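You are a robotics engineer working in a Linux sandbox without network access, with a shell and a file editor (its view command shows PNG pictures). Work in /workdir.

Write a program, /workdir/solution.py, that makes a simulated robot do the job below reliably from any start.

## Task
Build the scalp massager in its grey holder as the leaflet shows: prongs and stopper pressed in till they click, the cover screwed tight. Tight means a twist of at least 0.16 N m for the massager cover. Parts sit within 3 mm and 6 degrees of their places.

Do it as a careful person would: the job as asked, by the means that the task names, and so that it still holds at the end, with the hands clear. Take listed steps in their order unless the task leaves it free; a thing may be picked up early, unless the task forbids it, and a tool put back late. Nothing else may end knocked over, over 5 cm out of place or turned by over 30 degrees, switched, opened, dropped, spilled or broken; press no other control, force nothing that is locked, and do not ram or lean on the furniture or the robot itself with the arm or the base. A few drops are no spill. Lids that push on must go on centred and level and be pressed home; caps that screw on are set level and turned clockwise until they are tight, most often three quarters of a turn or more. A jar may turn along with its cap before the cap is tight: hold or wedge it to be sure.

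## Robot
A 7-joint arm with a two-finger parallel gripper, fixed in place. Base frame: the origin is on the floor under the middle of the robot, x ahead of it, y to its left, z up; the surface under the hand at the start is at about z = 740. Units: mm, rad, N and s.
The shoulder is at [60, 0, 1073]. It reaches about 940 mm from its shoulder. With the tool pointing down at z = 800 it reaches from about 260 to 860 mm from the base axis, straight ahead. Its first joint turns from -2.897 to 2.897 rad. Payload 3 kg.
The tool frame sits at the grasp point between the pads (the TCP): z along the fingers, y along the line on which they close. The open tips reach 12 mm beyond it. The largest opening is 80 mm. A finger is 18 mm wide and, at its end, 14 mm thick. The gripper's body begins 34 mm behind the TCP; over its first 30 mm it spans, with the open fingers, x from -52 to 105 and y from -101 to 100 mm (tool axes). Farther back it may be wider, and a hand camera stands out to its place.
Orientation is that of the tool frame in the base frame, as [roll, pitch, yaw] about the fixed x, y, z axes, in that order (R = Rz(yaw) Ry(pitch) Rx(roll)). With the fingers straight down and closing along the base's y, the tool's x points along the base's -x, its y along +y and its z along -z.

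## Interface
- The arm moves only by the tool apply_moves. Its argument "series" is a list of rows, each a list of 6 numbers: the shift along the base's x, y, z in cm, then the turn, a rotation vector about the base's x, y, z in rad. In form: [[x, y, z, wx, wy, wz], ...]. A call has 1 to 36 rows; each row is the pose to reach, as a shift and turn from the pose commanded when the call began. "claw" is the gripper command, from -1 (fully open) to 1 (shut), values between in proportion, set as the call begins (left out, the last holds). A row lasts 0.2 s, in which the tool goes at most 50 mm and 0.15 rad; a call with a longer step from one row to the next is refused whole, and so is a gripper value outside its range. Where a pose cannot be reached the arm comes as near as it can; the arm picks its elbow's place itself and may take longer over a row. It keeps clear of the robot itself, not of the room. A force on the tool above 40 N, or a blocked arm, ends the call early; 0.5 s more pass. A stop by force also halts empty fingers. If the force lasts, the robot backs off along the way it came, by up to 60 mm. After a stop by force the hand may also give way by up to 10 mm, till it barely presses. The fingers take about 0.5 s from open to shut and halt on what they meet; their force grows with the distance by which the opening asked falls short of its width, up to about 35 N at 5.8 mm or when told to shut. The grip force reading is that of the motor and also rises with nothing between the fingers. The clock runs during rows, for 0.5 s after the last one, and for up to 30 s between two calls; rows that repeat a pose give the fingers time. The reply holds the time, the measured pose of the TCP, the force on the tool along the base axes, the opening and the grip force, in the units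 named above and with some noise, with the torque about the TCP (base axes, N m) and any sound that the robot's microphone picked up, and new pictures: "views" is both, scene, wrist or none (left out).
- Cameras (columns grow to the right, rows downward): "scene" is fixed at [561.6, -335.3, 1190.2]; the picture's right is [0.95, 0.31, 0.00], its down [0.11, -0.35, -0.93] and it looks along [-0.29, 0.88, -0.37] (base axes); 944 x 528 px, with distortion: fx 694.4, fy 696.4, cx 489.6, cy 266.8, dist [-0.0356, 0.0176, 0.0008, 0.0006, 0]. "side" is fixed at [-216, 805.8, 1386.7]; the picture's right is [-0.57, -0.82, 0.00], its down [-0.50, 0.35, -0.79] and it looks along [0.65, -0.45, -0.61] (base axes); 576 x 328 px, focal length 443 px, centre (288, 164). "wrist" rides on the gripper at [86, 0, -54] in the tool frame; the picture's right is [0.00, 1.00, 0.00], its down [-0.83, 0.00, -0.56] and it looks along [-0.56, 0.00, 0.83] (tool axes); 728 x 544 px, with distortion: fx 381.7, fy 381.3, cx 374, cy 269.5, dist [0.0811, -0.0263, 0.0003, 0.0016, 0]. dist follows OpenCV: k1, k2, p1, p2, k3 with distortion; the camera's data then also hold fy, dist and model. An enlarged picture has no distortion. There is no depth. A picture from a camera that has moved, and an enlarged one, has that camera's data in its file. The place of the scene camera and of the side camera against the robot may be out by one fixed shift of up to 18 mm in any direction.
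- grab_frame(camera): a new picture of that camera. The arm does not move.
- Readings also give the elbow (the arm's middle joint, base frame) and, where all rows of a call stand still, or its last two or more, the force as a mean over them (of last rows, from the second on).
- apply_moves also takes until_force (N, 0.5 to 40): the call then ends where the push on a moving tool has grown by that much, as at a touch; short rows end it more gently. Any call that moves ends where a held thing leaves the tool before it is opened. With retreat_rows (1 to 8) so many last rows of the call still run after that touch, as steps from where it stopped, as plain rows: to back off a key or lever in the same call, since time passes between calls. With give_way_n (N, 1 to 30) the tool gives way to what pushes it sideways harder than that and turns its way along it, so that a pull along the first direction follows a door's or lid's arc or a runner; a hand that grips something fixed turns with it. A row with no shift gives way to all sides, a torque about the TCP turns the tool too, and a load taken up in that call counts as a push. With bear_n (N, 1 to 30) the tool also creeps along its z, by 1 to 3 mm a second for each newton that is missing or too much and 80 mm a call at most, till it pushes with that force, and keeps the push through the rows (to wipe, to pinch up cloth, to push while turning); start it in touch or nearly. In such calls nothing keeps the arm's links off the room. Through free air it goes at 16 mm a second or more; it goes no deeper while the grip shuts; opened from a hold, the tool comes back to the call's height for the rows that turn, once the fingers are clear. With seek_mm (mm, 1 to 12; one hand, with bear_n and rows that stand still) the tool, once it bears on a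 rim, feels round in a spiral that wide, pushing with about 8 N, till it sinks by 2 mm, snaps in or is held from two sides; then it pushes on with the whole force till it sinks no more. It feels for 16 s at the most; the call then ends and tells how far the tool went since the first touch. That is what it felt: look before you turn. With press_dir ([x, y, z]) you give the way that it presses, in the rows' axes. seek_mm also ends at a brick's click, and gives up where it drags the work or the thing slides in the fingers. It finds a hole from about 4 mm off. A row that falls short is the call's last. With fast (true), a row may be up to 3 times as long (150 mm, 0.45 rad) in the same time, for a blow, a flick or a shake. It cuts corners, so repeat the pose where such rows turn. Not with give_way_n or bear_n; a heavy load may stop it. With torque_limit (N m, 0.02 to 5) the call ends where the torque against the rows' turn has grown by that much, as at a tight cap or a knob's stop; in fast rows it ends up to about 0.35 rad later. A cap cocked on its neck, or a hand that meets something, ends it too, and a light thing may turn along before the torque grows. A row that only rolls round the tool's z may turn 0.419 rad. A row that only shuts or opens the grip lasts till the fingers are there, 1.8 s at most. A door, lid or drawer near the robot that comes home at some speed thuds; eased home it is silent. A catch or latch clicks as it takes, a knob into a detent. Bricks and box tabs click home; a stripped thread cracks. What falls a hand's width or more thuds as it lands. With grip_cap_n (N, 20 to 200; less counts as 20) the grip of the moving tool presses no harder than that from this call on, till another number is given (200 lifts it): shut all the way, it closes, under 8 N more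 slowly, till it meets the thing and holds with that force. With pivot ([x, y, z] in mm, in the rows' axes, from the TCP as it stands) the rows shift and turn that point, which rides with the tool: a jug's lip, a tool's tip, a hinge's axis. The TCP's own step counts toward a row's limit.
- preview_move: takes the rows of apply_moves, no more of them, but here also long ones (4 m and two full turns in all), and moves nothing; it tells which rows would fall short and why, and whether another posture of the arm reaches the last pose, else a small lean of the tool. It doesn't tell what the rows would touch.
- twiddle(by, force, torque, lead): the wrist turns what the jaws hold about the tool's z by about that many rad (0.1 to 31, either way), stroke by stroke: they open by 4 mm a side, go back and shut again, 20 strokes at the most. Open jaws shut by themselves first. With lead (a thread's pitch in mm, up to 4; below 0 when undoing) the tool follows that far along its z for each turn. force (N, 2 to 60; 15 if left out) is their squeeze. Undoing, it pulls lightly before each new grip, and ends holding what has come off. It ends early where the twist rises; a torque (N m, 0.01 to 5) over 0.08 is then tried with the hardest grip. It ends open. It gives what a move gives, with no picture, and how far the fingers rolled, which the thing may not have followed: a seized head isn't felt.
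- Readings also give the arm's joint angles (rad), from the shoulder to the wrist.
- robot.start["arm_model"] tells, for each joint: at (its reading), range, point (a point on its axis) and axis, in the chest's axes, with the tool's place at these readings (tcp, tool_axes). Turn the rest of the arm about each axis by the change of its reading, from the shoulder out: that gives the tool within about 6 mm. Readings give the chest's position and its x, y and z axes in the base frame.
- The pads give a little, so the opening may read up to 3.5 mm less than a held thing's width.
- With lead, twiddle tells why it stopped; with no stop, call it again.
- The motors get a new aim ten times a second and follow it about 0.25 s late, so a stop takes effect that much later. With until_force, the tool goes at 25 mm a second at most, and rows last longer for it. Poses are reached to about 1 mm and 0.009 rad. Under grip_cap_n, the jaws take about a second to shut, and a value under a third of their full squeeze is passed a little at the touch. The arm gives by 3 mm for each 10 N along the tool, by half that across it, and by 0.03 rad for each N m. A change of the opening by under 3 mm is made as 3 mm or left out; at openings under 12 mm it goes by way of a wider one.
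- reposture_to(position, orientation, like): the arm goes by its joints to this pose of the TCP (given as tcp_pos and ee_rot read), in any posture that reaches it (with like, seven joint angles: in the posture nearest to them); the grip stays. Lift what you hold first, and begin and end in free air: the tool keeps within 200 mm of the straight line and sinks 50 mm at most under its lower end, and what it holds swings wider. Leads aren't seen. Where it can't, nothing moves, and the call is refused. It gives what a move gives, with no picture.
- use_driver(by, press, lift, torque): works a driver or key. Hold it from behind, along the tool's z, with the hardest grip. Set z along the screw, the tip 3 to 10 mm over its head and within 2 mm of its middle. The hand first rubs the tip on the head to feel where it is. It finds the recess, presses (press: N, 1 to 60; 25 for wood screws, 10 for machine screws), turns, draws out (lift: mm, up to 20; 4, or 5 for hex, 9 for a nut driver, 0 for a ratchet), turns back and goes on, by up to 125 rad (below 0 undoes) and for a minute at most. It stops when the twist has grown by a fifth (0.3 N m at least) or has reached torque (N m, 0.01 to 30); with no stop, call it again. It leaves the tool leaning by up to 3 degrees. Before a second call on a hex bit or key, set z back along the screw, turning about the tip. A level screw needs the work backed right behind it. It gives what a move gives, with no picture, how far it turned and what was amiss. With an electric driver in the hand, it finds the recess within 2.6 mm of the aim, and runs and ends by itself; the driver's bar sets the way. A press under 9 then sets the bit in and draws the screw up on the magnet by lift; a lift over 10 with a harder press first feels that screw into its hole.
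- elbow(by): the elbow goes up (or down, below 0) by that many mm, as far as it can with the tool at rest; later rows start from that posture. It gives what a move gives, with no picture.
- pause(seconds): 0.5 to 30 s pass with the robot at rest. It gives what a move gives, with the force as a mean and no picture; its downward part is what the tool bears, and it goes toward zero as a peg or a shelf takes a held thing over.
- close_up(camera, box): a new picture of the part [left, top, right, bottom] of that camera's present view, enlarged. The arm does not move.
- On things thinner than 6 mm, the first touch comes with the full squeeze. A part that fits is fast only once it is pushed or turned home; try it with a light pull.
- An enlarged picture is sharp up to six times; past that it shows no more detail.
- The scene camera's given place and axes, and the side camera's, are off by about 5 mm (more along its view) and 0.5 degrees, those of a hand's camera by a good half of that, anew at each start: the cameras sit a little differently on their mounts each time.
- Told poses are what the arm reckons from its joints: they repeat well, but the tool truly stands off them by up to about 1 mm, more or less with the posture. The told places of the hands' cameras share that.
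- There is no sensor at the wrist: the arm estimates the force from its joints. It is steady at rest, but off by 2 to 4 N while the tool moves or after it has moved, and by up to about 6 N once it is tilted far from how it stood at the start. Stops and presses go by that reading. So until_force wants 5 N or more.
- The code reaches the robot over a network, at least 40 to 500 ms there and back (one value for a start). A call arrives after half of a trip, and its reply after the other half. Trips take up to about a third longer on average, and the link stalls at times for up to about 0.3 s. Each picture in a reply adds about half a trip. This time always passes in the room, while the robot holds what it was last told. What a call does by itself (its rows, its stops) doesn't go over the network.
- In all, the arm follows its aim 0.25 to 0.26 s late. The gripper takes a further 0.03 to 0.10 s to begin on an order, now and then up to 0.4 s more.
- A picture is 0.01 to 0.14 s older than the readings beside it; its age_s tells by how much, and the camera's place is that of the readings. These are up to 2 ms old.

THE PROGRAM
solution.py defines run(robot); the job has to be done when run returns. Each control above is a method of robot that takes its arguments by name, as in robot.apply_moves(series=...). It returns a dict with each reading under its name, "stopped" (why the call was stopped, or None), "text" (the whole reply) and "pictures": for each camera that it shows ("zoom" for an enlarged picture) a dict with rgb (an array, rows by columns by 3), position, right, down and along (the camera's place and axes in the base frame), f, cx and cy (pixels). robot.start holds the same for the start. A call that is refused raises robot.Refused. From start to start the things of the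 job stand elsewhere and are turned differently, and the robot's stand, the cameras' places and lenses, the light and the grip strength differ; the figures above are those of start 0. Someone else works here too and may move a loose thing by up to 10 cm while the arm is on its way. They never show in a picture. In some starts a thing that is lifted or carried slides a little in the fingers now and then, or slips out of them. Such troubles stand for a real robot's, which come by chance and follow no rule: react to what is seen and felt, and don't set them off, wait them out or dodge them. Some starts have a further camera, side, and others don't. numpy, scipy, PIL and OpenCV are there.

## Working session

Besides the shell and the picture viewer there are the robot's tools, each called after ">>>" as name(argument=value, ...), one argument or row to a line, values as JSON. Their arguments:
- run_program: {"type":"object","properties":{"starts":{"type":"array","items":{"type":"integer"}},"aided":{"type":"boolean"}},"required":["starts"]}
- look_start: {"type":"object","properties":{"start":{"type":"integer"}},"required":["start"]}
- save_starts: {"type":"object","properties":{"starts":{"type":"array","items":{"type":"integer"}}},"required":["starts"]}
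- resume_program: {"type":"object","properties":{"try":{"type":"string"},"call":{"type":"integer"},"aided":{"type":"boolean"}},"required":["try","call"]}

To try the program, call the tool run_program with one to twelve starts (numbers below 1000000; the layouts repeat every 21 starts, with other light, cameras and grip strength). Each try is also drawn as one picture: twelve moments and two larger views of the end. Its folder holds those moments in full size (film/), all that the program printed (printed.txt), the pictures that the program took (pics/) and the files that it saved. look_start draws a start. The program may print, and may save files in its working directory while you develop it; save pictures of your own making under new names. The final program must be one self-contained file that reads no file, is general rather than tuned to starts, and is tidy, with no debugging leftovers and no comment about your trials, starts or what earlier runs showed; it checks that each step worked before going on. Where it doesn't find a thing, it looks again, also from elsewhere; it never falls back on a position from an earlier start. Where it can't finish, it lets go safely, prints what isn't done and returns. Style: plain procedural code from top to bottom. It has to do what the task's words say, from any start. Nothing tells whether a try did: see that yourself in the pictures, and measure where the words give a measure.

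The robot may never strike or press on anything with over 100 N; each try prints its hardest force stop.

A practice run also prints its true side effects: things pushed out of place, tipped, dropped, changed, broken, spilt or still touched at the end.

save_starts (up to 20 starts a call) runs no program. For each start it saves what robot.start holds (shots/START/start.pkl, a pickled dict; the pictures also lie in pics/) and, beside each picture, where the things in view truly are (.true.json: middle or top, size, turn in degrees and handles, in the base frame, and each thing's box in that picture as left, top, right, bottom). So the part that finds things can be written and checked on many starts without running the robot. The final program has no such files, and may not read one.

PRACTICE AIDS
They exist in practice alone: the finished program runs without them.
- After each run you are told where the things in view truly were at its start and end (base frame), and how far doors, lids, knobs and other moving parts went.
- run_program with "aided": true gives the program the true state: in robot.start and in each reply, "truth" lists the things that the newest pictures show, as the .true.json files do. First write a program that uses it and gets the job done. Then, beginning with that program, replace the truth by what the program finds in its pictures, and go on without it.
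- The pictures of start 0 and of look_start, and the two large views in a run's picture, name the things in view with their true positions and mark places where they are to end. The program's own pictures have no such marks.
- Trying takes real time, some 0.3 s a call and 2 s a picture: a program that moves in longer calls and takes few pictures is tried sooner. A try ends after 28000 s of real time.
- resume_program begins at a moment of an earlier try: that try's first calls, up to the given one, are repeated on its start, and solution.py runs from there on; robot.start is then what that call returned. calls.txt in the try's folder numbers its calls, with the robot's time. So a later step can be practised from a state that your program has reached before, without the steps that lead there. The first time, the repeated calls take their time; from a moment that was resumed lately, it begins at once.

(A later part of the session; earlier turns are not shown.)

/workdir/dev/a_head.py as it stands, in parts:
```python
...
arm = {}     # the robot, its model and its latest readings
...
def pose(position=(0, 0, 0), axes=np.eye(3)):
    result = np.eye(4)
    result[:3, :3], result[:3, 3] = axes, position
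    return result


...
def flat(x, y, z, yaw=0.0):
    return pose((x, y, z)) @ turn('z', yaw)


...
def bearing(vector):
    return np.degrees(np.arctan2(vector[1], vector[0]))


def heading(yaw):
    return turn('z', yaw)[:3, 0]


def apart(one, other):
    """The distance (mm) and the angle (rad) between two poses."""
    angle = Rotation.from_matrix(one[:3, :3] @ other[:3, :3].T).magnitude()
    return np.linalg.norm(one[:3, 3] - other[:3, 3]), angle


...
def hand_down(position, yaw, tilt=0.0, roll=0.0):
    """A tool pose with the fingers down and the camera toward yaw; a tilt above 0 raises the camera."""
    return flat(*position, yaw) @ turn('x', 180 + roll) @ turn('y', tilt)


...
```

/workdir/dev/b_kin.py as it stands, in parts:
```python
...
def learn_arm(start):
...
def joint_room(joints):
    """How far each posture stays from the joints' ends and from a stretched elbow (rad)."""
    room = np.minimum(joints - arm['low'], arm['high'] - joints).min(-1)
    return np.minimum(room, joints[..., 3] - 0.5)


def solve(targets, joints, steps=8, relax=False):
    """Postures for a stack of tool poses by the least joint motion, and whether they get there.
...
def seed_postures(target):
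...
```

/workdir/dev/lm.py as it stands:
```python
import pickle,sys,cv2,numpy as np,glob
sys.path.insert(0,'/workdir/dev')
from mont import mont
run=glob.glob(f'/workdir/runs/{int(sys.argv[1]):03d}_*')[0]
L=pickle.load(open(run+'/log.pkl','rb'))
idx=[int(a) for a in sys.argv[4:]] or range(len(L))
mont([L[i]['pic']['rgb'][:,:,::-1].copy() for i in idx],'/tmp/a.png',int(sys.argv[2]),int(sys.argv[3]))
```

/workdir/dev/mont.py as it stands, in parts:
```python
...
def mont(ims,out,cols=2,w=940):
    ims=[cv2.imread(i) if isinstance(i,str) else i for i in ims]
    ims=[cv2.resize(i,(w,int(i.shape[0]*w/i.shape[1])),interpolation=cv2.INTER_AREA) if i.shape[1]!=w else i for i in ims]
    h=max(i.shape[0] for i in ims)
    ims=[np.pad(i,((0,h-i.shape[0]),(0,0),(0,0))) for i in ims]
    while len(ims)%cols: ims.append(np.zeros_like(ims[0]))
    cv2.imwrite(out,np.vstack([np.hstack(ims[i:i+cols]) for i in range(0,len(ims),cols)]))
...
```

View /workdir/start0/pics/000_scene.png

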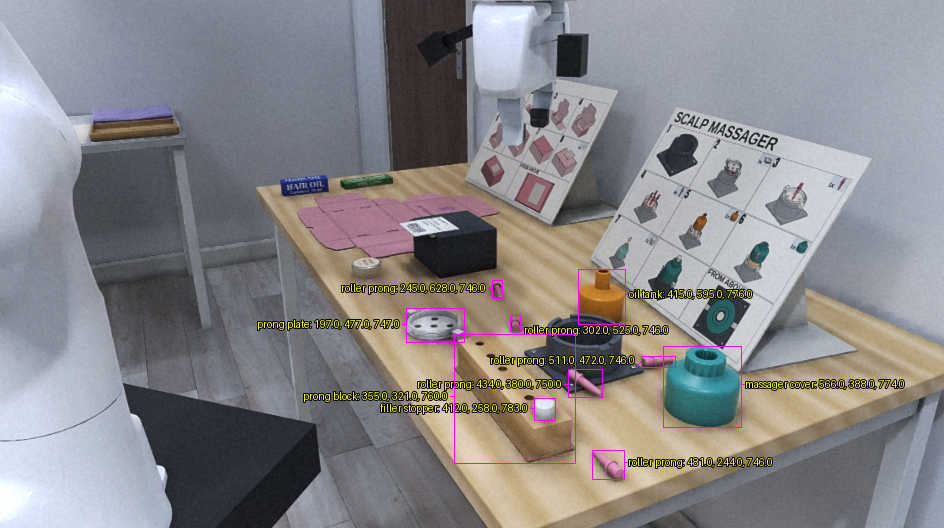

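```bash
cd /workdir; cat dev/mont.py; python3 - <<'E'
import pickle,json,glob,numpy as np
for n in range(20):
    s=pickle.load(open(f'shots/{n}/start.pkl','rb'))
    T={}
    for f in glob.glob(f'shots/{n}/pics/*.true.json'):
        for t in json.load(open(f))['things']:
            T[(t['name'],tuple(t['centre']))]=t
    print(n,np.round(s['tcp_pos']),list(s['pictures']),np.round(s['pictures']['scene']['position']))
    print('   ',[(k[0][:12],int(k[1][0]),int(k[1][1]),int(t.get('yaw',0))) for k,t in T.items() if 'prong' not in k[0] or 'block' in k[0] or 'plate' in k[0]])
E
```

```text
import sys,cv2,numpy as np
def mont(ims,out,cols=2,w=940):
    ims=[cv2.imread(i) if isinstance(i,str) else i for i in ims]
    ims=[cv2.resize(i,(w,int(i.shape[0]*w/i.shape[1])),interpolation=cv2.INTER_AREA) if i.shape[1]!=w else i for i in ims]
    h=max(i.shape[0] for i in ims)
    ims=[np.pad(i,((0,h-i.shape[0]),(0,0),(0,0))) for i in ims]
    while len(ims)%cols: ims.append(np.zeros_like(ims[0]))
    cv2.imwrite(out,np.vstack([np.hstack(ims[i:i+cols]) for i in range(0,len(ims),cols)]))
if __name__=='__main__':
    mont(sys.argv[4:],sys.argv[1],int(sys.argv[2]),int(sys.argv[3]))
0 [ 375.  307. 1070.] ['scene', 'wrist', 'side'] [ 562. -335. 1190.]
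    [('prong plate', 197, 477, -25), ('oil tank', 415, 595, -129), ('massager cov', 566, 388, 173), ('filler stopp', 412, 258, 132), ('prong block', 355, 321, -48)]
1 [ 452. -135. 1028.] ['scene', 'wrist', 'side'] [ 202. -585. 1228.]
    [('prong plate', 786, 187, 93), ('oil tank', 918, 177, 79), ('massager cov', 757, -164, -168), ('filler stopp', 665, -175, 90), ('prong block', 665, -90, -90)]
2 [ 160.  368. 1044.] ['scene', 'wrist', 'side'] [ 997.  444. 1126.]
    [('prong plate', 31, 570, 2), ('oil tank', 321, 763, -161), ('massager cov', 398, 616, 9), ('filler stopp', 364, 525, -179), ('prong block', 279, 523, 1)]
3 [ 196.  364. 1014.] ['scene', 'wrist', 'side'] [ 531. -212. 1275.]
    [('prong plate', 106, 657, -80), ('oil tank', 300, 718, -150), ('massager cov', 431, 496, 152), ('filler stopp', 385, 383, 133), ('prong block', 326, 445, -47)]
4 [ 423.  237. 1062.] ['scene', 'wrist', 'side'] [1068.  260. 1202.]
    [('prong plate', 302, 546, -156), ('oil tank', 144, 701, -91), ('massager cov', 562, 708, 92), ('filler stopp', 591, 478, 173), ('prong block', 506, 488, -7)]
5 [ 182.  345. 1095.] ['scene', 'wrist', 'side'] [ 500. 1219. 1044.]
    [('prong plate', 531, 602, -71), ('oil tank', 657, 485, -82), ('massager cov', 421, 213, 134), ('filler stopp', 284, 425, 45), ('prong block', 344, 486, -135)]
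6 [ 413.  117. 1007.] ['scene', 'wrist', 'side'] [-342.  935. 1183.]
    [('prong plate', 259, 632, -62), ('oil tank', 248, 806, 101), ('massager cov', 493, 464, -21), ('filler stopp', 417, 382, 135), ('prong block', 357, 442, -45)]
7 [ 197.  505. 1025.] ['scene', 'wrist', 'side'] [ 886.  -20. 1240.]
    [('prong plate', 126, 473, 17), ('oil tank', 253, 584, -177), ('massager cov', 538, 582, -117), ('filler stopp', 525, 365, 180), ('address labe', -25, 463, 0), ('label feeder', -25, 506, 0), ('massager lea', 348, 768, 2), ('prong block', 440, 365, 0), ('balm tin', -45, 355, 0), ('pink mailer ', -137, 439, 0)]
8 [ 254.  346. 1028.] ['scene', 'wrist', 'side'] [1430.  106. 1226.]
    [('prong plate', 133, 537, 4), ('oil tank', 265, 594, -103), ('massager cov', 535, 455, -71), ('filler stopp', 547, 355, -176), ('prong block', 462, 350, 4), ('address labe', -25, 463, 0), ('balm tin', -45, 355, 0), ('label feeder', -25, 506, 0)]
9 [ 376. -296. 1033.] ['scene', 'wrist', 'side'] [ 203.  660. 1172.]
    [('prong plate', 647, 215, 145), ('oil tank', 782, 215, -75), ('massager cov', 816, -138, 81), ('filler stopp', 588, -125, 84), ('prong block', 598, -41, -96)]
10 [  58.  408. 1010.] ['scene', 'wrist', 'side'] [-182. 1094. 1181.]
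    [('prong plate', 291, 554, 53), ('oil tank', 346, 784, -61), ('massager cov', 582, 453, -125), ('filler stopp', 453, 346, 135), ('prong block', 392, 407, -45), ('balm tin', 42, 742, -45), ('address labe', 133, 805, -45)]
11 [ 476.  -91. 1023.] ['scene', 'wrist', 'side'] [ 303.  764. 1143.]
    [('prong plate', 544, 197, 81), ('oil tank', 742, 108, 134), ('massager cov', 782, -171, 46), ('filler stopp', 565, -175, 90), ('prong block', 565, -90, -90)]
12 [192. 519. 995.] ['scene', 'wrist', 'side'] [1218.  167. 1173.]
    [('prong plate', 361, 376, 106), ('oil tank', 373, 510, -87), ('massager cov', 739, 529, -147), ('filler stopp', 700, 393, -165), ('address labe', 175, 463, 0), ('label feeder', 175, 506, 0), ('pink mailer ', 63, 438, 0), ('balm tin', 155, 355, 0), ('pink mailer ', 31, 438, 0), ('pink mailer ', -9, 526, 0), ('pink mailer ', -2, 439, 0)]
13 [ 272. -299. 1001.] ['scene', 'wrist', 'side'] [ 991.  114. 1076.]
    [('prong plate', 567, -394, -123), ('oil tank', 665, -497, -101), ('massager cov', 511, -755, 115), ('filler stopp', 346, -594, 45), ('prong block', 406, -534, -135)]
14 [ 474.  276. 1006.] ['scene', 'wrist', 'side'] [-308.  542. 1219.]
    [('prong plate', 269, 626, 157), ('oil tank', 549, 690, -134), ('massager cov', 688, 442, -41), ('filler stopp', 539, 346, 133), ('prong block', 481, 407, -47)]
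15 [ 411.  258. 1036.] ['scene', 'wrist', 'side'] [ 760. 1142. 1234.]
    [('prong plate', 694, 476, -32), ('oil tank', 866, 398, 139), ('massager cov', 546, 221, -120), ('filler stopp', 455, 313, 45), ('prong block', 515, 373, -135)]
16 [ 103.  362. 1098.] ['scene', 'wrist', 'side'] [-486.  212. 1089.]
    [('prong plate', 79, 505, 159), ('oil tank', 193, 618, 180), ('massager cov', 534, 594, -53), ('filler stopp', 475, 415, 180), ('address labe', -75, 513, 0), ('balm tin', -95, 405, 0), ('label feeder', -75, 556, 0), ('prong block', 390, 415, 0)]
17 [ 292.  399. 1003.] ['scene', 'wrist', 'side'] [1059. -582. 1269.]
    [('prong plate', 375, 437, -126), ('oil tank', 436, 604, 61), ('massager cov', 649, 328, -110), ('filler stopp', 554, 244, 135), ('prong block', 494, 303, -45), ('address labe', 239, 699, -45), ('balm tin', 148, 636, -45), ('label feeder', 269, 729, -45)]
18 [ -26.  410. 1039.] ['scene', 'wrist', 'side'] [-497.  255. 1163.]
    [('prong plate', 130, 516, 30), ('oil tank', 339, 713, -103), ('massager cov', 479, 629, -154), ('filler stopp', 530, 474, 172), ('address labe', -25, 563, 0), ('balm tin', -45, 455, 0), ('label feeder', -25, 606, 0), ('pink mailer ', -137, 539, 0), ('pink mailer ', -209, 451, 0), ('pink mailer ', -169, 539, 0), ('pink mailer ', -202, 539, 0)]
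19 [ 165.  475. 1056.] ['scene', 'wrist', 'side'] [ 467. -528. 1366.]
    [('prong plate', 190, 713, -55), ('oil tank', 407, 749, -121), ('massager cov', 578, 574, 69), ('filler stopp', 405, 425, 135), ('prong block', 344, 485, -45)]
```

```bash
cd /workdir; python3 - <<'E'
import pickle,glob
for r in (4,6,7,9,10):
    try: L=pickle.load(open(glob.glob(f'runs/{r:03d}_*')[0]+'/log.pkl','rb'))
    except Exception as e: print(r,e); continue
    print(r,[(i,l['tag'],l['pic']['rgb'].shape[1]) for i,l in enumerate(L)])
E
```

```text
4 [(0, 'holder_full', 728), (1, 'holder', 728), (2, 'holder_full', 728), (3, 'holder', 728), (4, 'holder_full', 728), (5, 'holder', 728), (6, 'plate_full', 728), (7, 'plate', 728), (8, 'plate_full', 728), (9, 'plate', 728), (10, 'plate_full', 728), (11, 'plate', 728), (12, 'tank_full', 728), (13, 'tank', 728), (14, 'tank_full', 728), (15, 'tank', 728), (16, 'tank_full', 728), (17, 'tank', 728), (18, 'block_full', 728), (19, 'block', 728), (20, 'block_full', 728), (21, 'block', 728), (22, 'block_full', 728), (23, 'block', 728), (24, 'stopper_full', 728), (25, 'stopper', 728), (26, 'stopper_full', 728), (27, 'stopper', 728), (28, 'stopper_full', 728), (29, 'stopper', 728), (30, 'prong_full', 728), (31, 'prong', 728), (32, 'prong_full', 728), (33, 'prong', 728), (34, 'prong_full', 728), (35, 'prong', 728), (36, 'cover_full', 728), (37, 'cover', 728), (38, 'cover_full', 728), (39, 'cover', 728), (40, 'cover_full', 728), (41, 'cover', 728), (42, 'holder_scene', 944), (43, 'plate_scene', 944), (44, 'tank_scene', 944), (45, 'block_scene', 944), (46, 'stopper_scene', 944), (47, 'prong_scene', 944), (48, 'cover_scene', 944)]
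6 [(0, '', 728), (1, '', 944), (2, '', 728), (3, '', 728), (4, '', 728), (5, '', 728), (6, '', 728), (7, '', 728), (8, '', 728), (9, '', 728), (10, '', 944)]
7 [(0, '', 728), (1, '', 944), (2, '', 728), (3, '', 728), (4, '', 728), (5, '', 944), (6, '', 728), (7, '', 944), (8, '', 728)]
9 [(0, '', 728), (1, '', 728), (2, '', 728), (3, '', 728), (4, '', 944), (5, '', 728), (6, '', 728), (7, '', 728), (8, '', 944), (9, '', 944), (10, '', 728), (11, '', 944), (12, '', 728), (13, '', 728), (14, '', 944), (15, '', 944), (16, '', 944), (17, '', 728)]
10 [Errno 2] No such file or directory: 'runs/010_start7/log.pkl'
```

```bash
cd /workdir; python3 dev/lm.py 4 4 480 0 1 3 5 6 7 9 11 13 15 19 21 25 31 33 37; cp /tmp/a.png /tmp/b.png; python3 dev/lm.py 9 4 480 0 1 2 3 5 6 7 10 12 13 17 15
```

```text
(no output)
```

View /tmp/b.png

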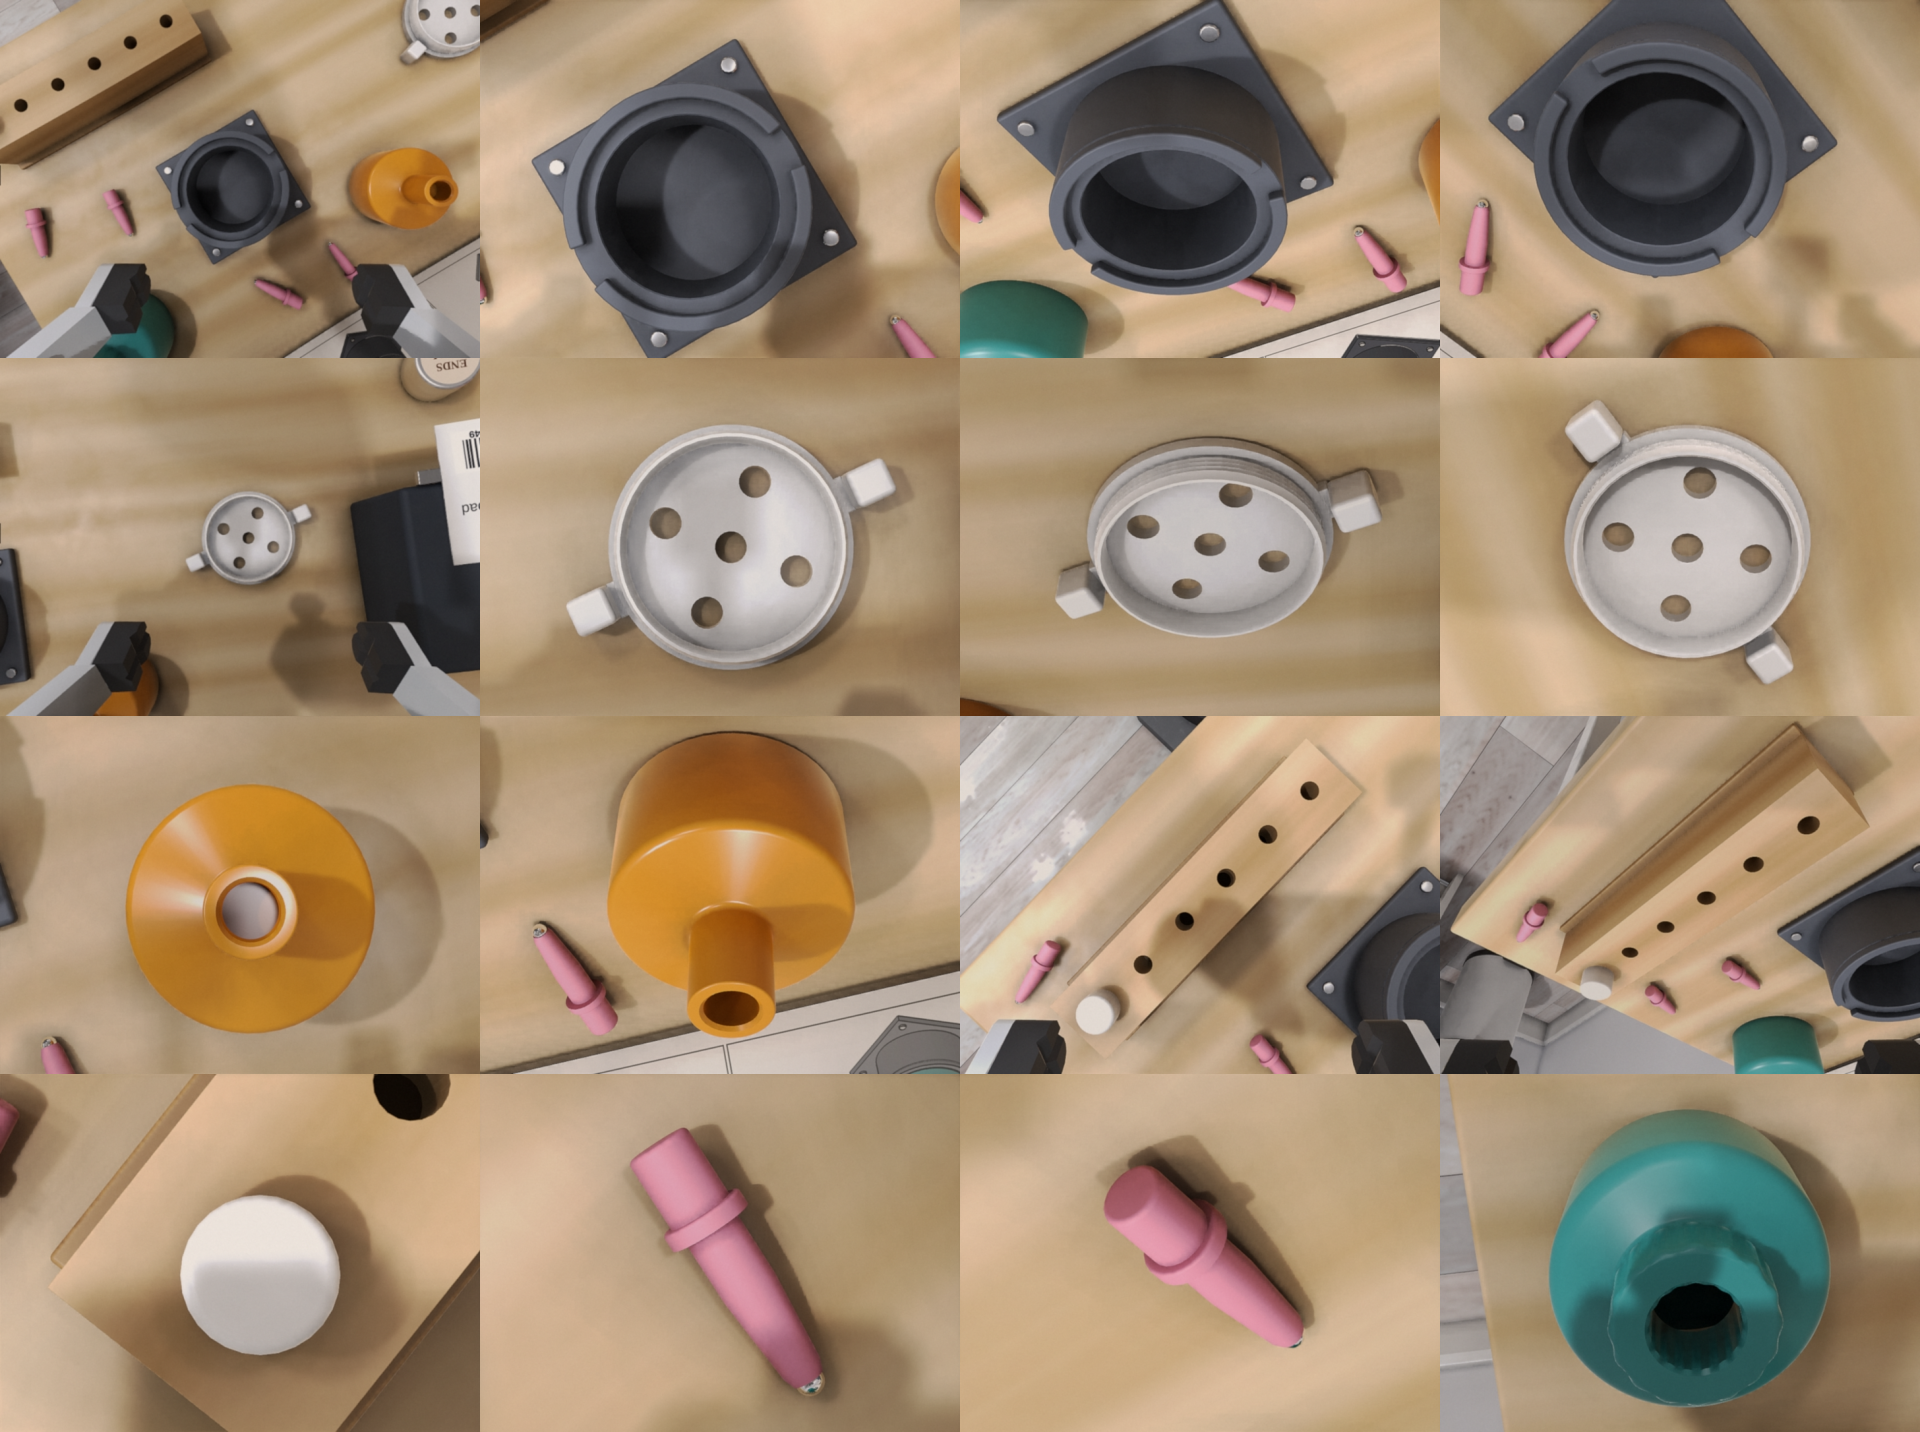

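View /tmp/a.png

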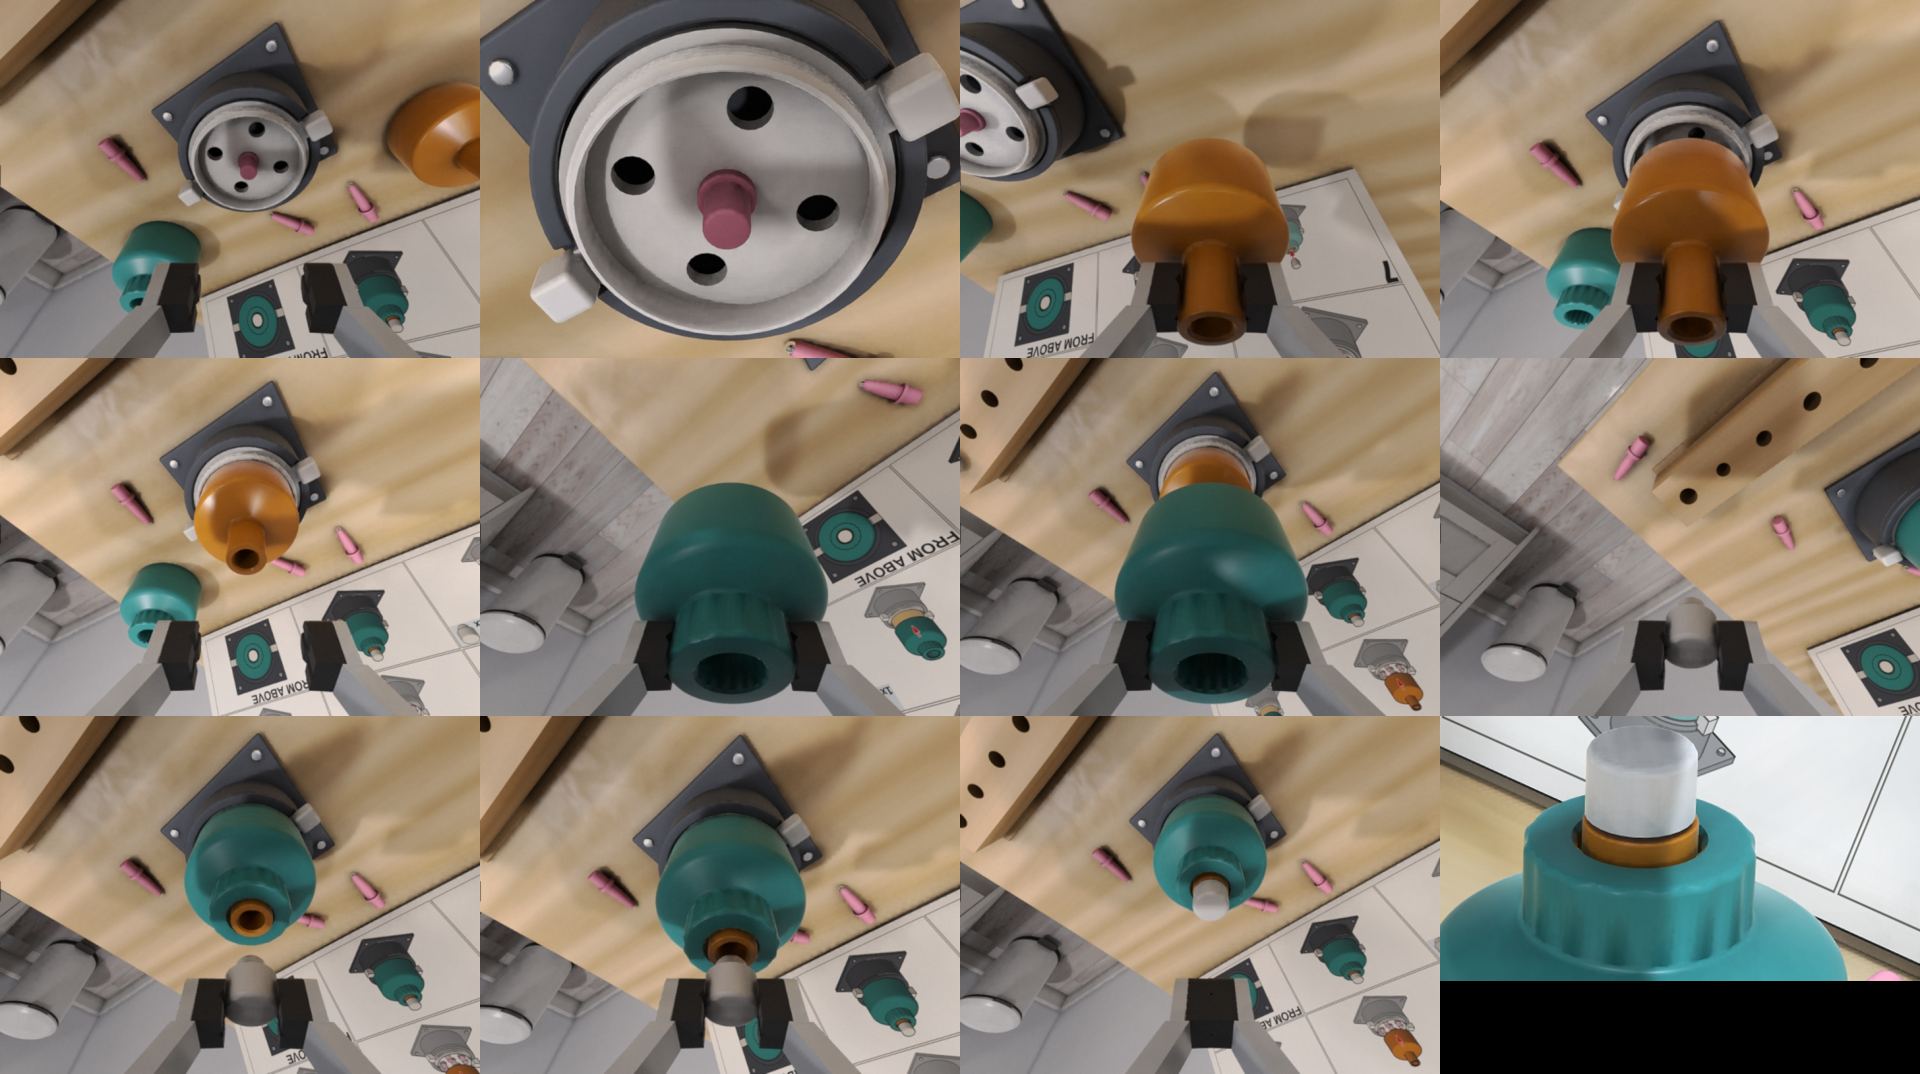

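```bash
cd /workdir
cat > dev/collect.py <<'E'

import pickle
def note(r):
    arm['tool']=pose(r['tcp_pos'],Rotation.from_euler('xyz',r['ee_rot']).as_matrix()); arm['joints']=np.array(r['joint angles']); return r
def view(robot,xy):
    out=np.array(xy,float)-arm['points'][0][:2]; yaw=bearing(out); r=np.linalg.norm(out)
    back=max(0,r-740); tilt=34+np.degrees(np.arctan2(back,420))
    T=hand_down([*(np.array(xy)-back*out/r),1160],yaw,tilt)@pose((-86,0,54))
    q,ok=solve(T,seed_postures(T),40,True); ok&=joint_room(q)>0.15
    if not ok.any(): print('no ik',xy); return
    k=np.where(ok,np.abs(q-arm['joints']).sum(1)+3*np.abs(q[:,2]),99).argmin()
    note(robot.reposture_to(position=T[:3,3].tolist(),orientation=Rotation.from_matrix(T[:3,:3]).as_euler('xyz').tolist(),like=q[k].tolist()))
    r=note(robot.grab_frame(camera='wrist'))
    print(np.round(T[:3,3]),np.round(q[k],2),np.round(arm['joints']-q[k],2),r['time_s'],np.round(apart(T,arm['tool']),3))
    return dict(pic=r['pictures']['wrist'],tool=arm['tool'],q=arm['joints'],opening=r['opening'],truth=r.get('truth'))
def run(robot):
    s=robot.start; learn_arm(s); note(s)
    d=max(0,1070-s['tcp_pos'][2])/10
    note(robot.apply_moves(series=[[0,0,d*k/3,0,0,0] for k in (1,2,3)]))
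    az=bearing(arm['tool'][:3,3]-arm['points'][0]); L=[]
    L.append(view(robot,(arm['points'][0]+640*heading(az))[:2]))
    tr=s['truth'] if isinstance(s['truth'],list) else s['truth']['things']
    tr=tr+(L[0]['truth'] if isinstance(L[0]['truth'],list) else L[0]['truth']['things'])
    b=[t for t in tr if t['name']=='prong block'][0]
    c=np.array(b['centre'])+flat(0,0,0,b['yaw'])[:3,:3]@[-40,140,0]
    az=bearing(c-arm['points'][0])
    for u,v in ((0,0),(0,210),(0,-210),(-160,0),(130,0)):
        L.append(view(robot,(c+flat(0,0,0,az)[:3,:3]@[u,v,0])[:2]))
    pickle.dump(dict(views=L,start={k:v for k,v in s.items() if k!='pictures'}),open('survey.pkl','wb'))
E
cat dev/a_head.py dev/b_kin.py dev/collect.py > solution.py
```

```text
(no output)
```

>>> run_program(
  starts=[0,1],
  aided=true,
)

```text
start 0: the program crashed; ended at 8 s after 3 calls; force stops 0; side effects: none; picture: runs/011_start0/film.png
truly, at the start (base frame, mm): prong plate middle [197.0, 477.0, 747.0], turned -25.0 degrees; oil tank middle [415.0, 595.0, 776.0], turned -129.0 degrees; roller prong middle [481.0, 244.0, 746.0], turned -164.0 degrees; roller prong middle [245.0, 628.0, 746.0], turned -127.0 degrees; roller prong middle [302.0, 525.0, 746.0], turned 178.0 degrees; roller prong middle [434.0, 380.0, 750.0], turned -23.0 degrees; roller prong middle [511.0, 472.0, 746.0], turned -23.0 degrees; massager cover middle [566.0, 388.0, 774.0], turned 173.0 degrees; filler stopper middle [412.0, 258.0, 783.0], turned 132.0 degrees; prong block middle [355.0, 321.0, 760.0], turned -48.0 degrees
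truly, at the end (base frame, mm): prong plate middle [197.0, 477.0, 747.0], turned -25.0 degrees; oil tank middle [415.0, 595.0, 776.0], turned -129.0 degrees; roller prong middle [481.0, 244.0, 746.0], turned -164.0 degrees; roller prong middle [245.0, 628.0, 746.0], turned -127.0 degrees; roller prong middle [302.0, 525.0, 746.0], turned 178.0 degrees; roller prong middle [434.0, 380.0, 750.0], turned -23.0 degrees; roller prong middle [511.0, 472.0, 746.0], turned -23.0 degrees; massager cover middle [566.0, 388.0, 774.0], turned 173.0 degrees; filler stopper middle [412.0, 258.0, 783.0], turned 132.0 degrees; prong block middle [355.0, 321.0, 760.0], turned -48.0 degrees; massager leaflet middle [561.0, 702.0, 873.0], turned -53.0 degrees
Traceback (most recent call last):
  File "solution.py", line 177, in run
    L.append(view(robot,(arm['points'][0]+640*heading(az))[:2]))
             ~~~~^^^^^^^^^^^^^^^^^^^^^^^^^^^^^^^^^^^^^^^^^^^^^^
  File "solution.py", line 169, in view
    r=note(robot.grab_frame(camera='wrist'))
  File "solution.py", line 160, in note
    arm['tool']=pose(r['tcp_pos'],Rotation.from_euler('xyz',r['ee_rot']).as_matrix()); arm['joints']=np.array(r['joint angles']); return r
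                     ~^^^^^^^^^^^
KeyError: 'tcp_pos'

start 1: the program crashed; ended at 6 s after 3 calls; force stops 0; side effects: none; picture: runs/011_start1/film.png
truly, at the start (base frame, mm): prong plate middle [786.0, 187.0, 747.0], turned 93.0 degrees; oil tank middle [918.0, 177.0, 776.0], turned 79.0 degrees; roller prong middle [849.0, 48.0, 747.0], turned 151.0 degrees; roller prong middle [620.0, -98.0, 746.0], turned -34.0 degrees; roller prong middle [882.0, -126.0, 746.0], turned 167.0 degrees; roller prong middle [724.0, 8.0, 746.0], turned 155.0 degrees; massager cover middle [757.0, -164.0, 774.0], turned -168.0 degrees; filler stopper middle [665.0, -175.0, 783.0], turned 90.0 degrees; prong block middle [665.0, -90.0, 760.0], turned -90.0 degrees
truly, at the end (base frame, mm): prong plate middle [786.0, 187.0, 747.0], turned 93.0 degrees; oil tank middle [918.0, 177.0, 776.0], turned 79.0 degrees; roller prong middle [803.0, -23.0, 752.0], turned 9.0 degrees; roller prong middle [849.0, 48.0, 747.0], turned 151.0 degrees; roller prong middle [620.0, -98.0, 746.0], turned -34.0 degrees; roller prong middle [882.0, -126.0, 746.0], turned 167.0 degrees; roller prong middle [724.0, 8.0, 746.0], turned 155.0 degrees; massager cover middle [757.0, -164.0, 774.0], turned -168.0 degrees; filler stopper middle [665.0, -175.0, 783.0], turned 90.0 degrees; prong block middle [665.0, -90.0, 760.0], turned -90.0 degrees
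Traceback (most recent call last):
  File "solution.py", line 177, in run
    L.append(view(robot,(arm['points'][0]+640*heading(az))[:2]))
             ~~~~^^^^^^^^^^^^^^^^^^^^^^^^^^^^^^^^^^^^^^^^^^^^^^
  File "solution.py", line 169, in view
    r=note(robot.grab_frame(camera='wrist'))
  File "solution.py", line 160, in note
    arm['tool']=pose(r['tcp_pos'],Rotation.from_euler('xyz',r['ee_rot']).as_matrix()); arm['joints']=np.array(r['joint angles']); return r
                     ~^^^^^^^^^^^
KeyError: 'tcp_pos'
```

```bash
cd /workdir; sed -i "s/r=note(robot.grab_frame(camera='wrist'))/r=note(robot.apply_moves(series=[[0]*6],views='wrist'))/" dev/collect.py; cat dev/a_head.py dev/b_kin.py dev/collect.py > solution.py
```

```text
(no output)
```

>>> run_program(
  starts=[0,1],
  aided=true,
)

```text
start 0: the program ran to its end; ended at 22 s after 11 calls; force stops 0; side effects: none; picture: runs/012_start0/film.png
truly, at the start (base frame, mm): prong plate middle [197.0, 477.0, 747.0], turned -25.0 degrees; oil tank middle [415.0, 595.0, 776.0], turned -129.0 degrees; roller prong middle [481.0, 244.0, 746.0], turned -164.0 degrees; roller prong middle [245.0, 628.0, 746.0], turned -127.0 degrees; roller prong middle [302.0, 525.0, 746.0], turned 178.0 degrees; roller prong middle [434.0, 380.0, 750.0], turned -23.0 degrees; roller prong middle [511.0, 472.0, 746.0], turned -23.0 degrees; massager cover middle [566.0, 388.0, 774.0], turned 173.0 degrees; filler stopper middle [412.0, 258.0, 783.0], turned 132.0 degrees; prong block middle [355.0, 321.0, 760.0], turned -48.0 degrees
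truly, at the end (base frame, mm): prong plate middle [197.0, 477.0, 747.0], turned -25.0 degrees; oil tank middle [415.0, 595.0, 776.0], turned -129.0 degrees; roller prong middle [481.0, 244.0, 746.0], turned -164.0 degrees; roller prong middle [245.0, 628.0, 746.0], turned -127.0 degrees; roller prong middle [302.0, 525.0, 746.0], turned 178.0 degrees; roller prong middle [434.0, 380.0, 750.0], turned -23.0 degrees; roller prong middle [511.0, 472.0, 746.0], turned -23.0 degrees; massager cover middle [566.0, 388.0, 774.0], turned 173.0 degrees; filler stopper middle [412.0, 258.0, 783.0], turned 132.0 degrees; massager leaflet middle [561.0, 702.0, 873.0], turned -53.0 degrees; prong block middle [355.0, 321.0, 760.0], turned -48.0 degrees
[ 489.  418. 1067.] [ 0.75 -0.03  0.02  2.35  0.01  0.23 -3.15] [ 0.06 -0.   -0.06  0.   -0.   -0.01  0.  ] 8.5 [0.503 0.004]
[ 406.  413. 1067.] [ 1.14 -0.21 -0.28  2.54 -0.18  0.21 -3.  ] [-0.01  0.    0.01 -0.   -0.    0.    0.  ] 11.4 [0.353 0.002]
[ 257.  541. 1067.] [ 1.29 -0.09 -0.07  2.43 -0.02  0.22 -3.13] [ 0.08  0.   -0.08  0.   -0.04 -0.    0.03] 14.0 [0.593 0.004]
[ 558.  289. 1067.] [ 0.6  -0.09 -0.08  2.43 -0.02  0.22 -3.13] [ 0.06 -0.   -0.06 -0.   -0.02  0.    0.01] 18.8 [0.348 0.004]
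no ik [329.5139553  321.76575948]
[ 489.  513. 1067.] [ 0.7   0.16  0.17  2.1  -0.07  0.29 -3.09] [-0.03  0.    0.03  0.   -0.02  0.    0.01] 21.5 [0.399 0.002]

start 1: the program ran to its end; ended at 19 s after 13 calls; force stops 0; side effects: none; picture: runs/012_start1/film.png
truly, at the start (base frame, mm): prong plate middle [786.0, 187.0, 747.0], turned 93.0 degrees; oil tank middle [918.0, 177.0, 776.0], turned 79.0 degrees; roller prong middle [849.0, 48.0, 747.0], turned 151.0 degrees; roller prong middle [620.0, -98.0, 746.0], turned -34.0 degrees; roller prong middle [882.0, -126.0, 746.0], turned 167.0 degrees; roller prong middle [724.0, 8.0, 746.0], turned 155.0 degrees; massager cover middle [757.0, -164.0, 774.0], turned -168.0 degrees; filler stopper middle [665.0, -175.0, 783.0], turned 90.0 degrees; prong block middle [665.0, -90.0, 760.0], turned -90.0 degrees
truly, at the end (base frame, mm): prong plate middle [786.0, 187.0, 747.0], turned 93.0 degrees; oil tank middle [918.0, 177.0, 776.0], turned 79.0 degrees; roller prong middle [803.0, -23.0, 752.0], turned 9.0 degrees; roller prong middle [849.0, 48.0, 747.0], turned 151.0 degrees; roller prong middle [620.0, -98.0, 746.0], turned -34.0 degrees; roller prong middle [882.0, -126.0, 746.0], turned 167.0 degrees; roller prong middle [724.0, 8.0, 746.0], turned 155.0 degrees; massager cover middle [757.0, -164.0, 774.0], turned -168.0 degrees; filler stopper middle [665.0, -175.0, 783.0], turned 90.0 degrees; prong block middle [665.0, -90.0, 760.0], turned -90.0 degrees; massager leaflet middle [1092.0, 54.0, 873.0], turned -94.0 degrees
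[ 626. -195. 1067.] [-0.27 -0.03 -0.07  2.35 -0.01  0.23 -3.14] [ 0.15 -0.   -0.15 -0.   -0.01  0.    0.01] 6.7 [0.399 0.003]
[ 759.  -47. 1067.] [-0.31  0.25  0.24  1.99 -0.16  0.3  -3.03] [-0.01  0.    0.01 -0.   -0.01  0.    0.01] 9.2 [0.583 0.005]
[ 752.  145. 1064.] [-0.09  0.28  0.29  2.   -0.26  0.2  -2.95] [-0.05  0.01  0.05 -0.01 -0.04  0.01  0.03] 11.2 [0.399 0.005]
[ 726. -237. 1064.] [-0.64  0.28  0.29  2.   -0.26  0.2  -2.95] [ 0.01 -0.   -0.01  0.    0.03 -0.   -0.03] 13.7 [0.462 0.006]
[ 604.  -37. 1067.] [ 0.18 -0.19 -0.26  2.52 -0.16  0.21 -3.02] [ 0.02 -0.   -0.02 -0.   -0.01  0.01  0.01] 16.7 [0.373 0.005]
[ 788.  -49. 1059.] [-0.13  0.37 -0.03  1.98 -0.63 -0.14 -2.57] [ 0.01 -0.    0.    0.01  0.08 -0.   -0.08] 19.3 [0.161 0.004]
```

```bash
cd /workdir; cat > dev/sv.py <<'E'
import pickle,glob,sys
sys.path.insert(0,'/workdir/dev')
from mont import mont
ims=[]
for n in sys.argv[3:]:
    n,_,k=n.partition(':')
    V=[v for v in pickle.load(open(sorted(glob.glob(f'/workdir/runs/*_start{n}/survey.pkl'))[-1],'rb'))['views'] if v]
    ims+=[v['pic']['rgb'][:,:,::-1].copy() for i,v in enumerate(V) if not k or str(i) in k]
mont(ims,'/tmp/a.png',int(sys.argv[1]),int(sys.argv[2]))
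E
python3 dev/sv.py 3 640 0:123 1:123
```

```text
(no output)
```

View /tmp/a.png

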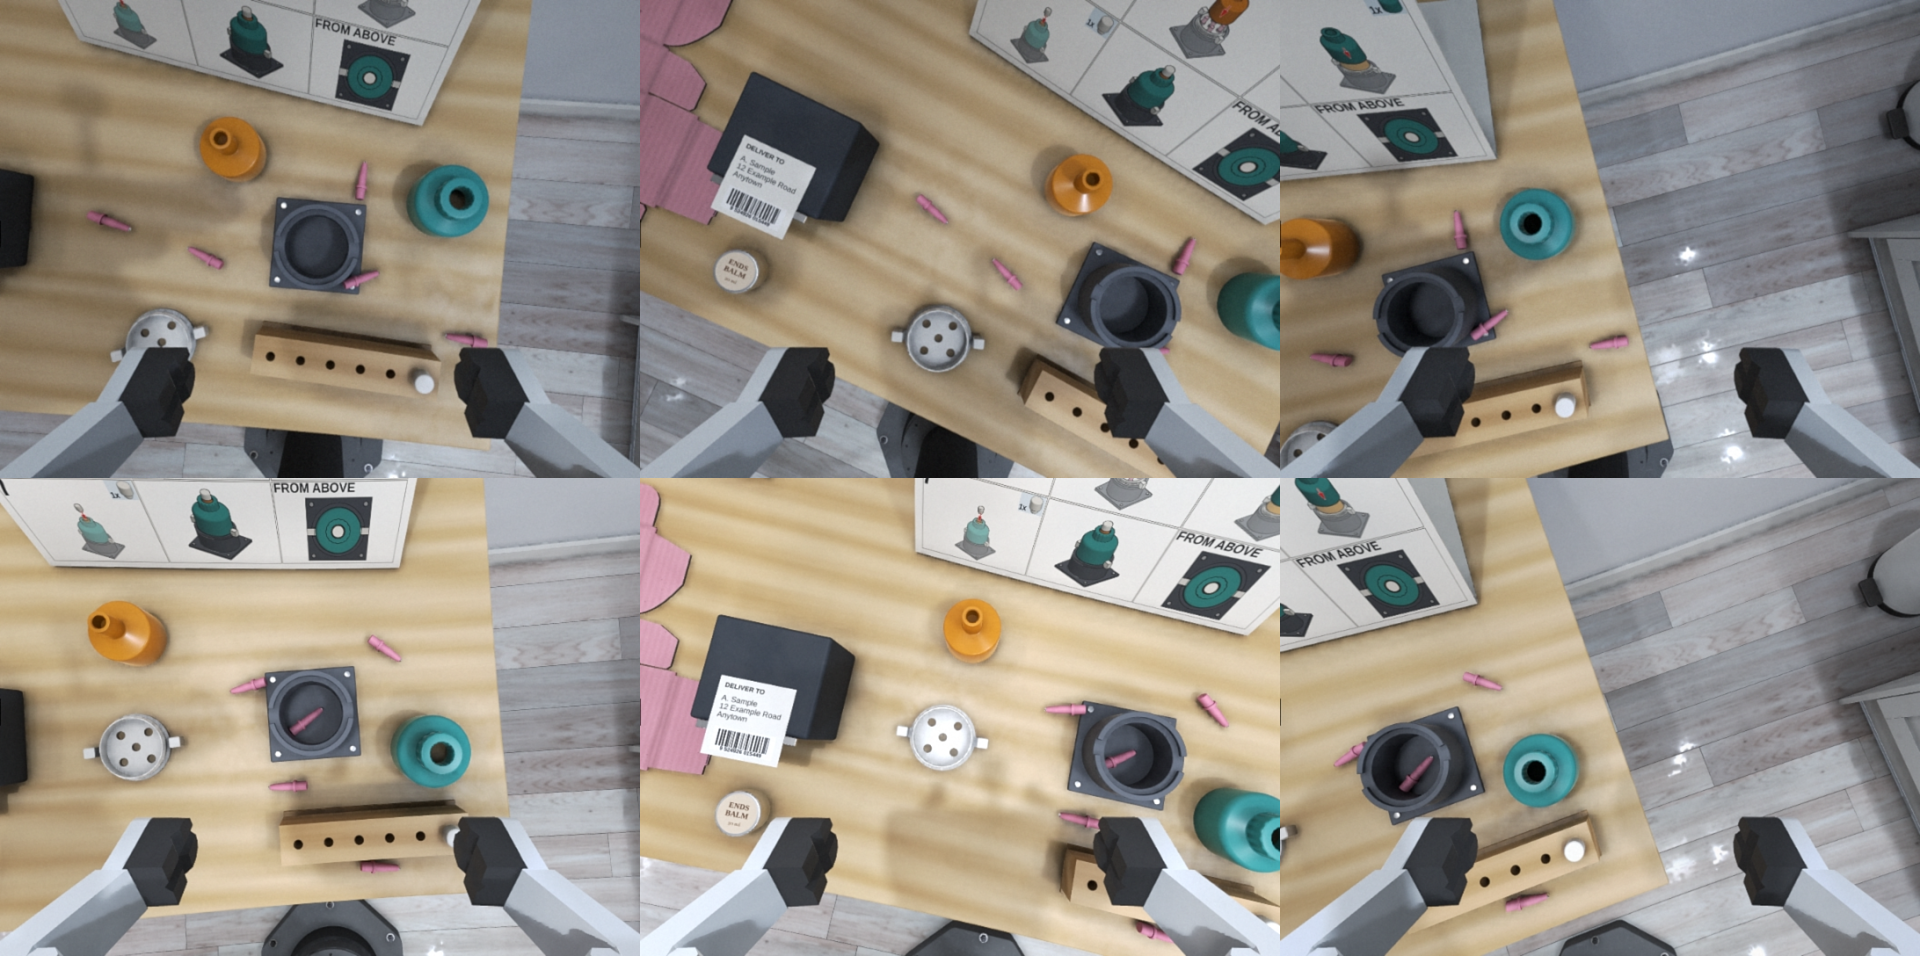

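```bash
cd /workdir; sed -i "/print(np.round(T/d; s/for k in (1,2,3)\]))/for k in (1,2,3)],claw=1))/; s/print('no ik',xy); //; s/(-160,0),(130,0)/(-110,0),(110,0)/" dev/collect.py; cat dev/a_head.py dev/b_kin.py dev/collect.py > solution.py
```

```text
(no output)
```

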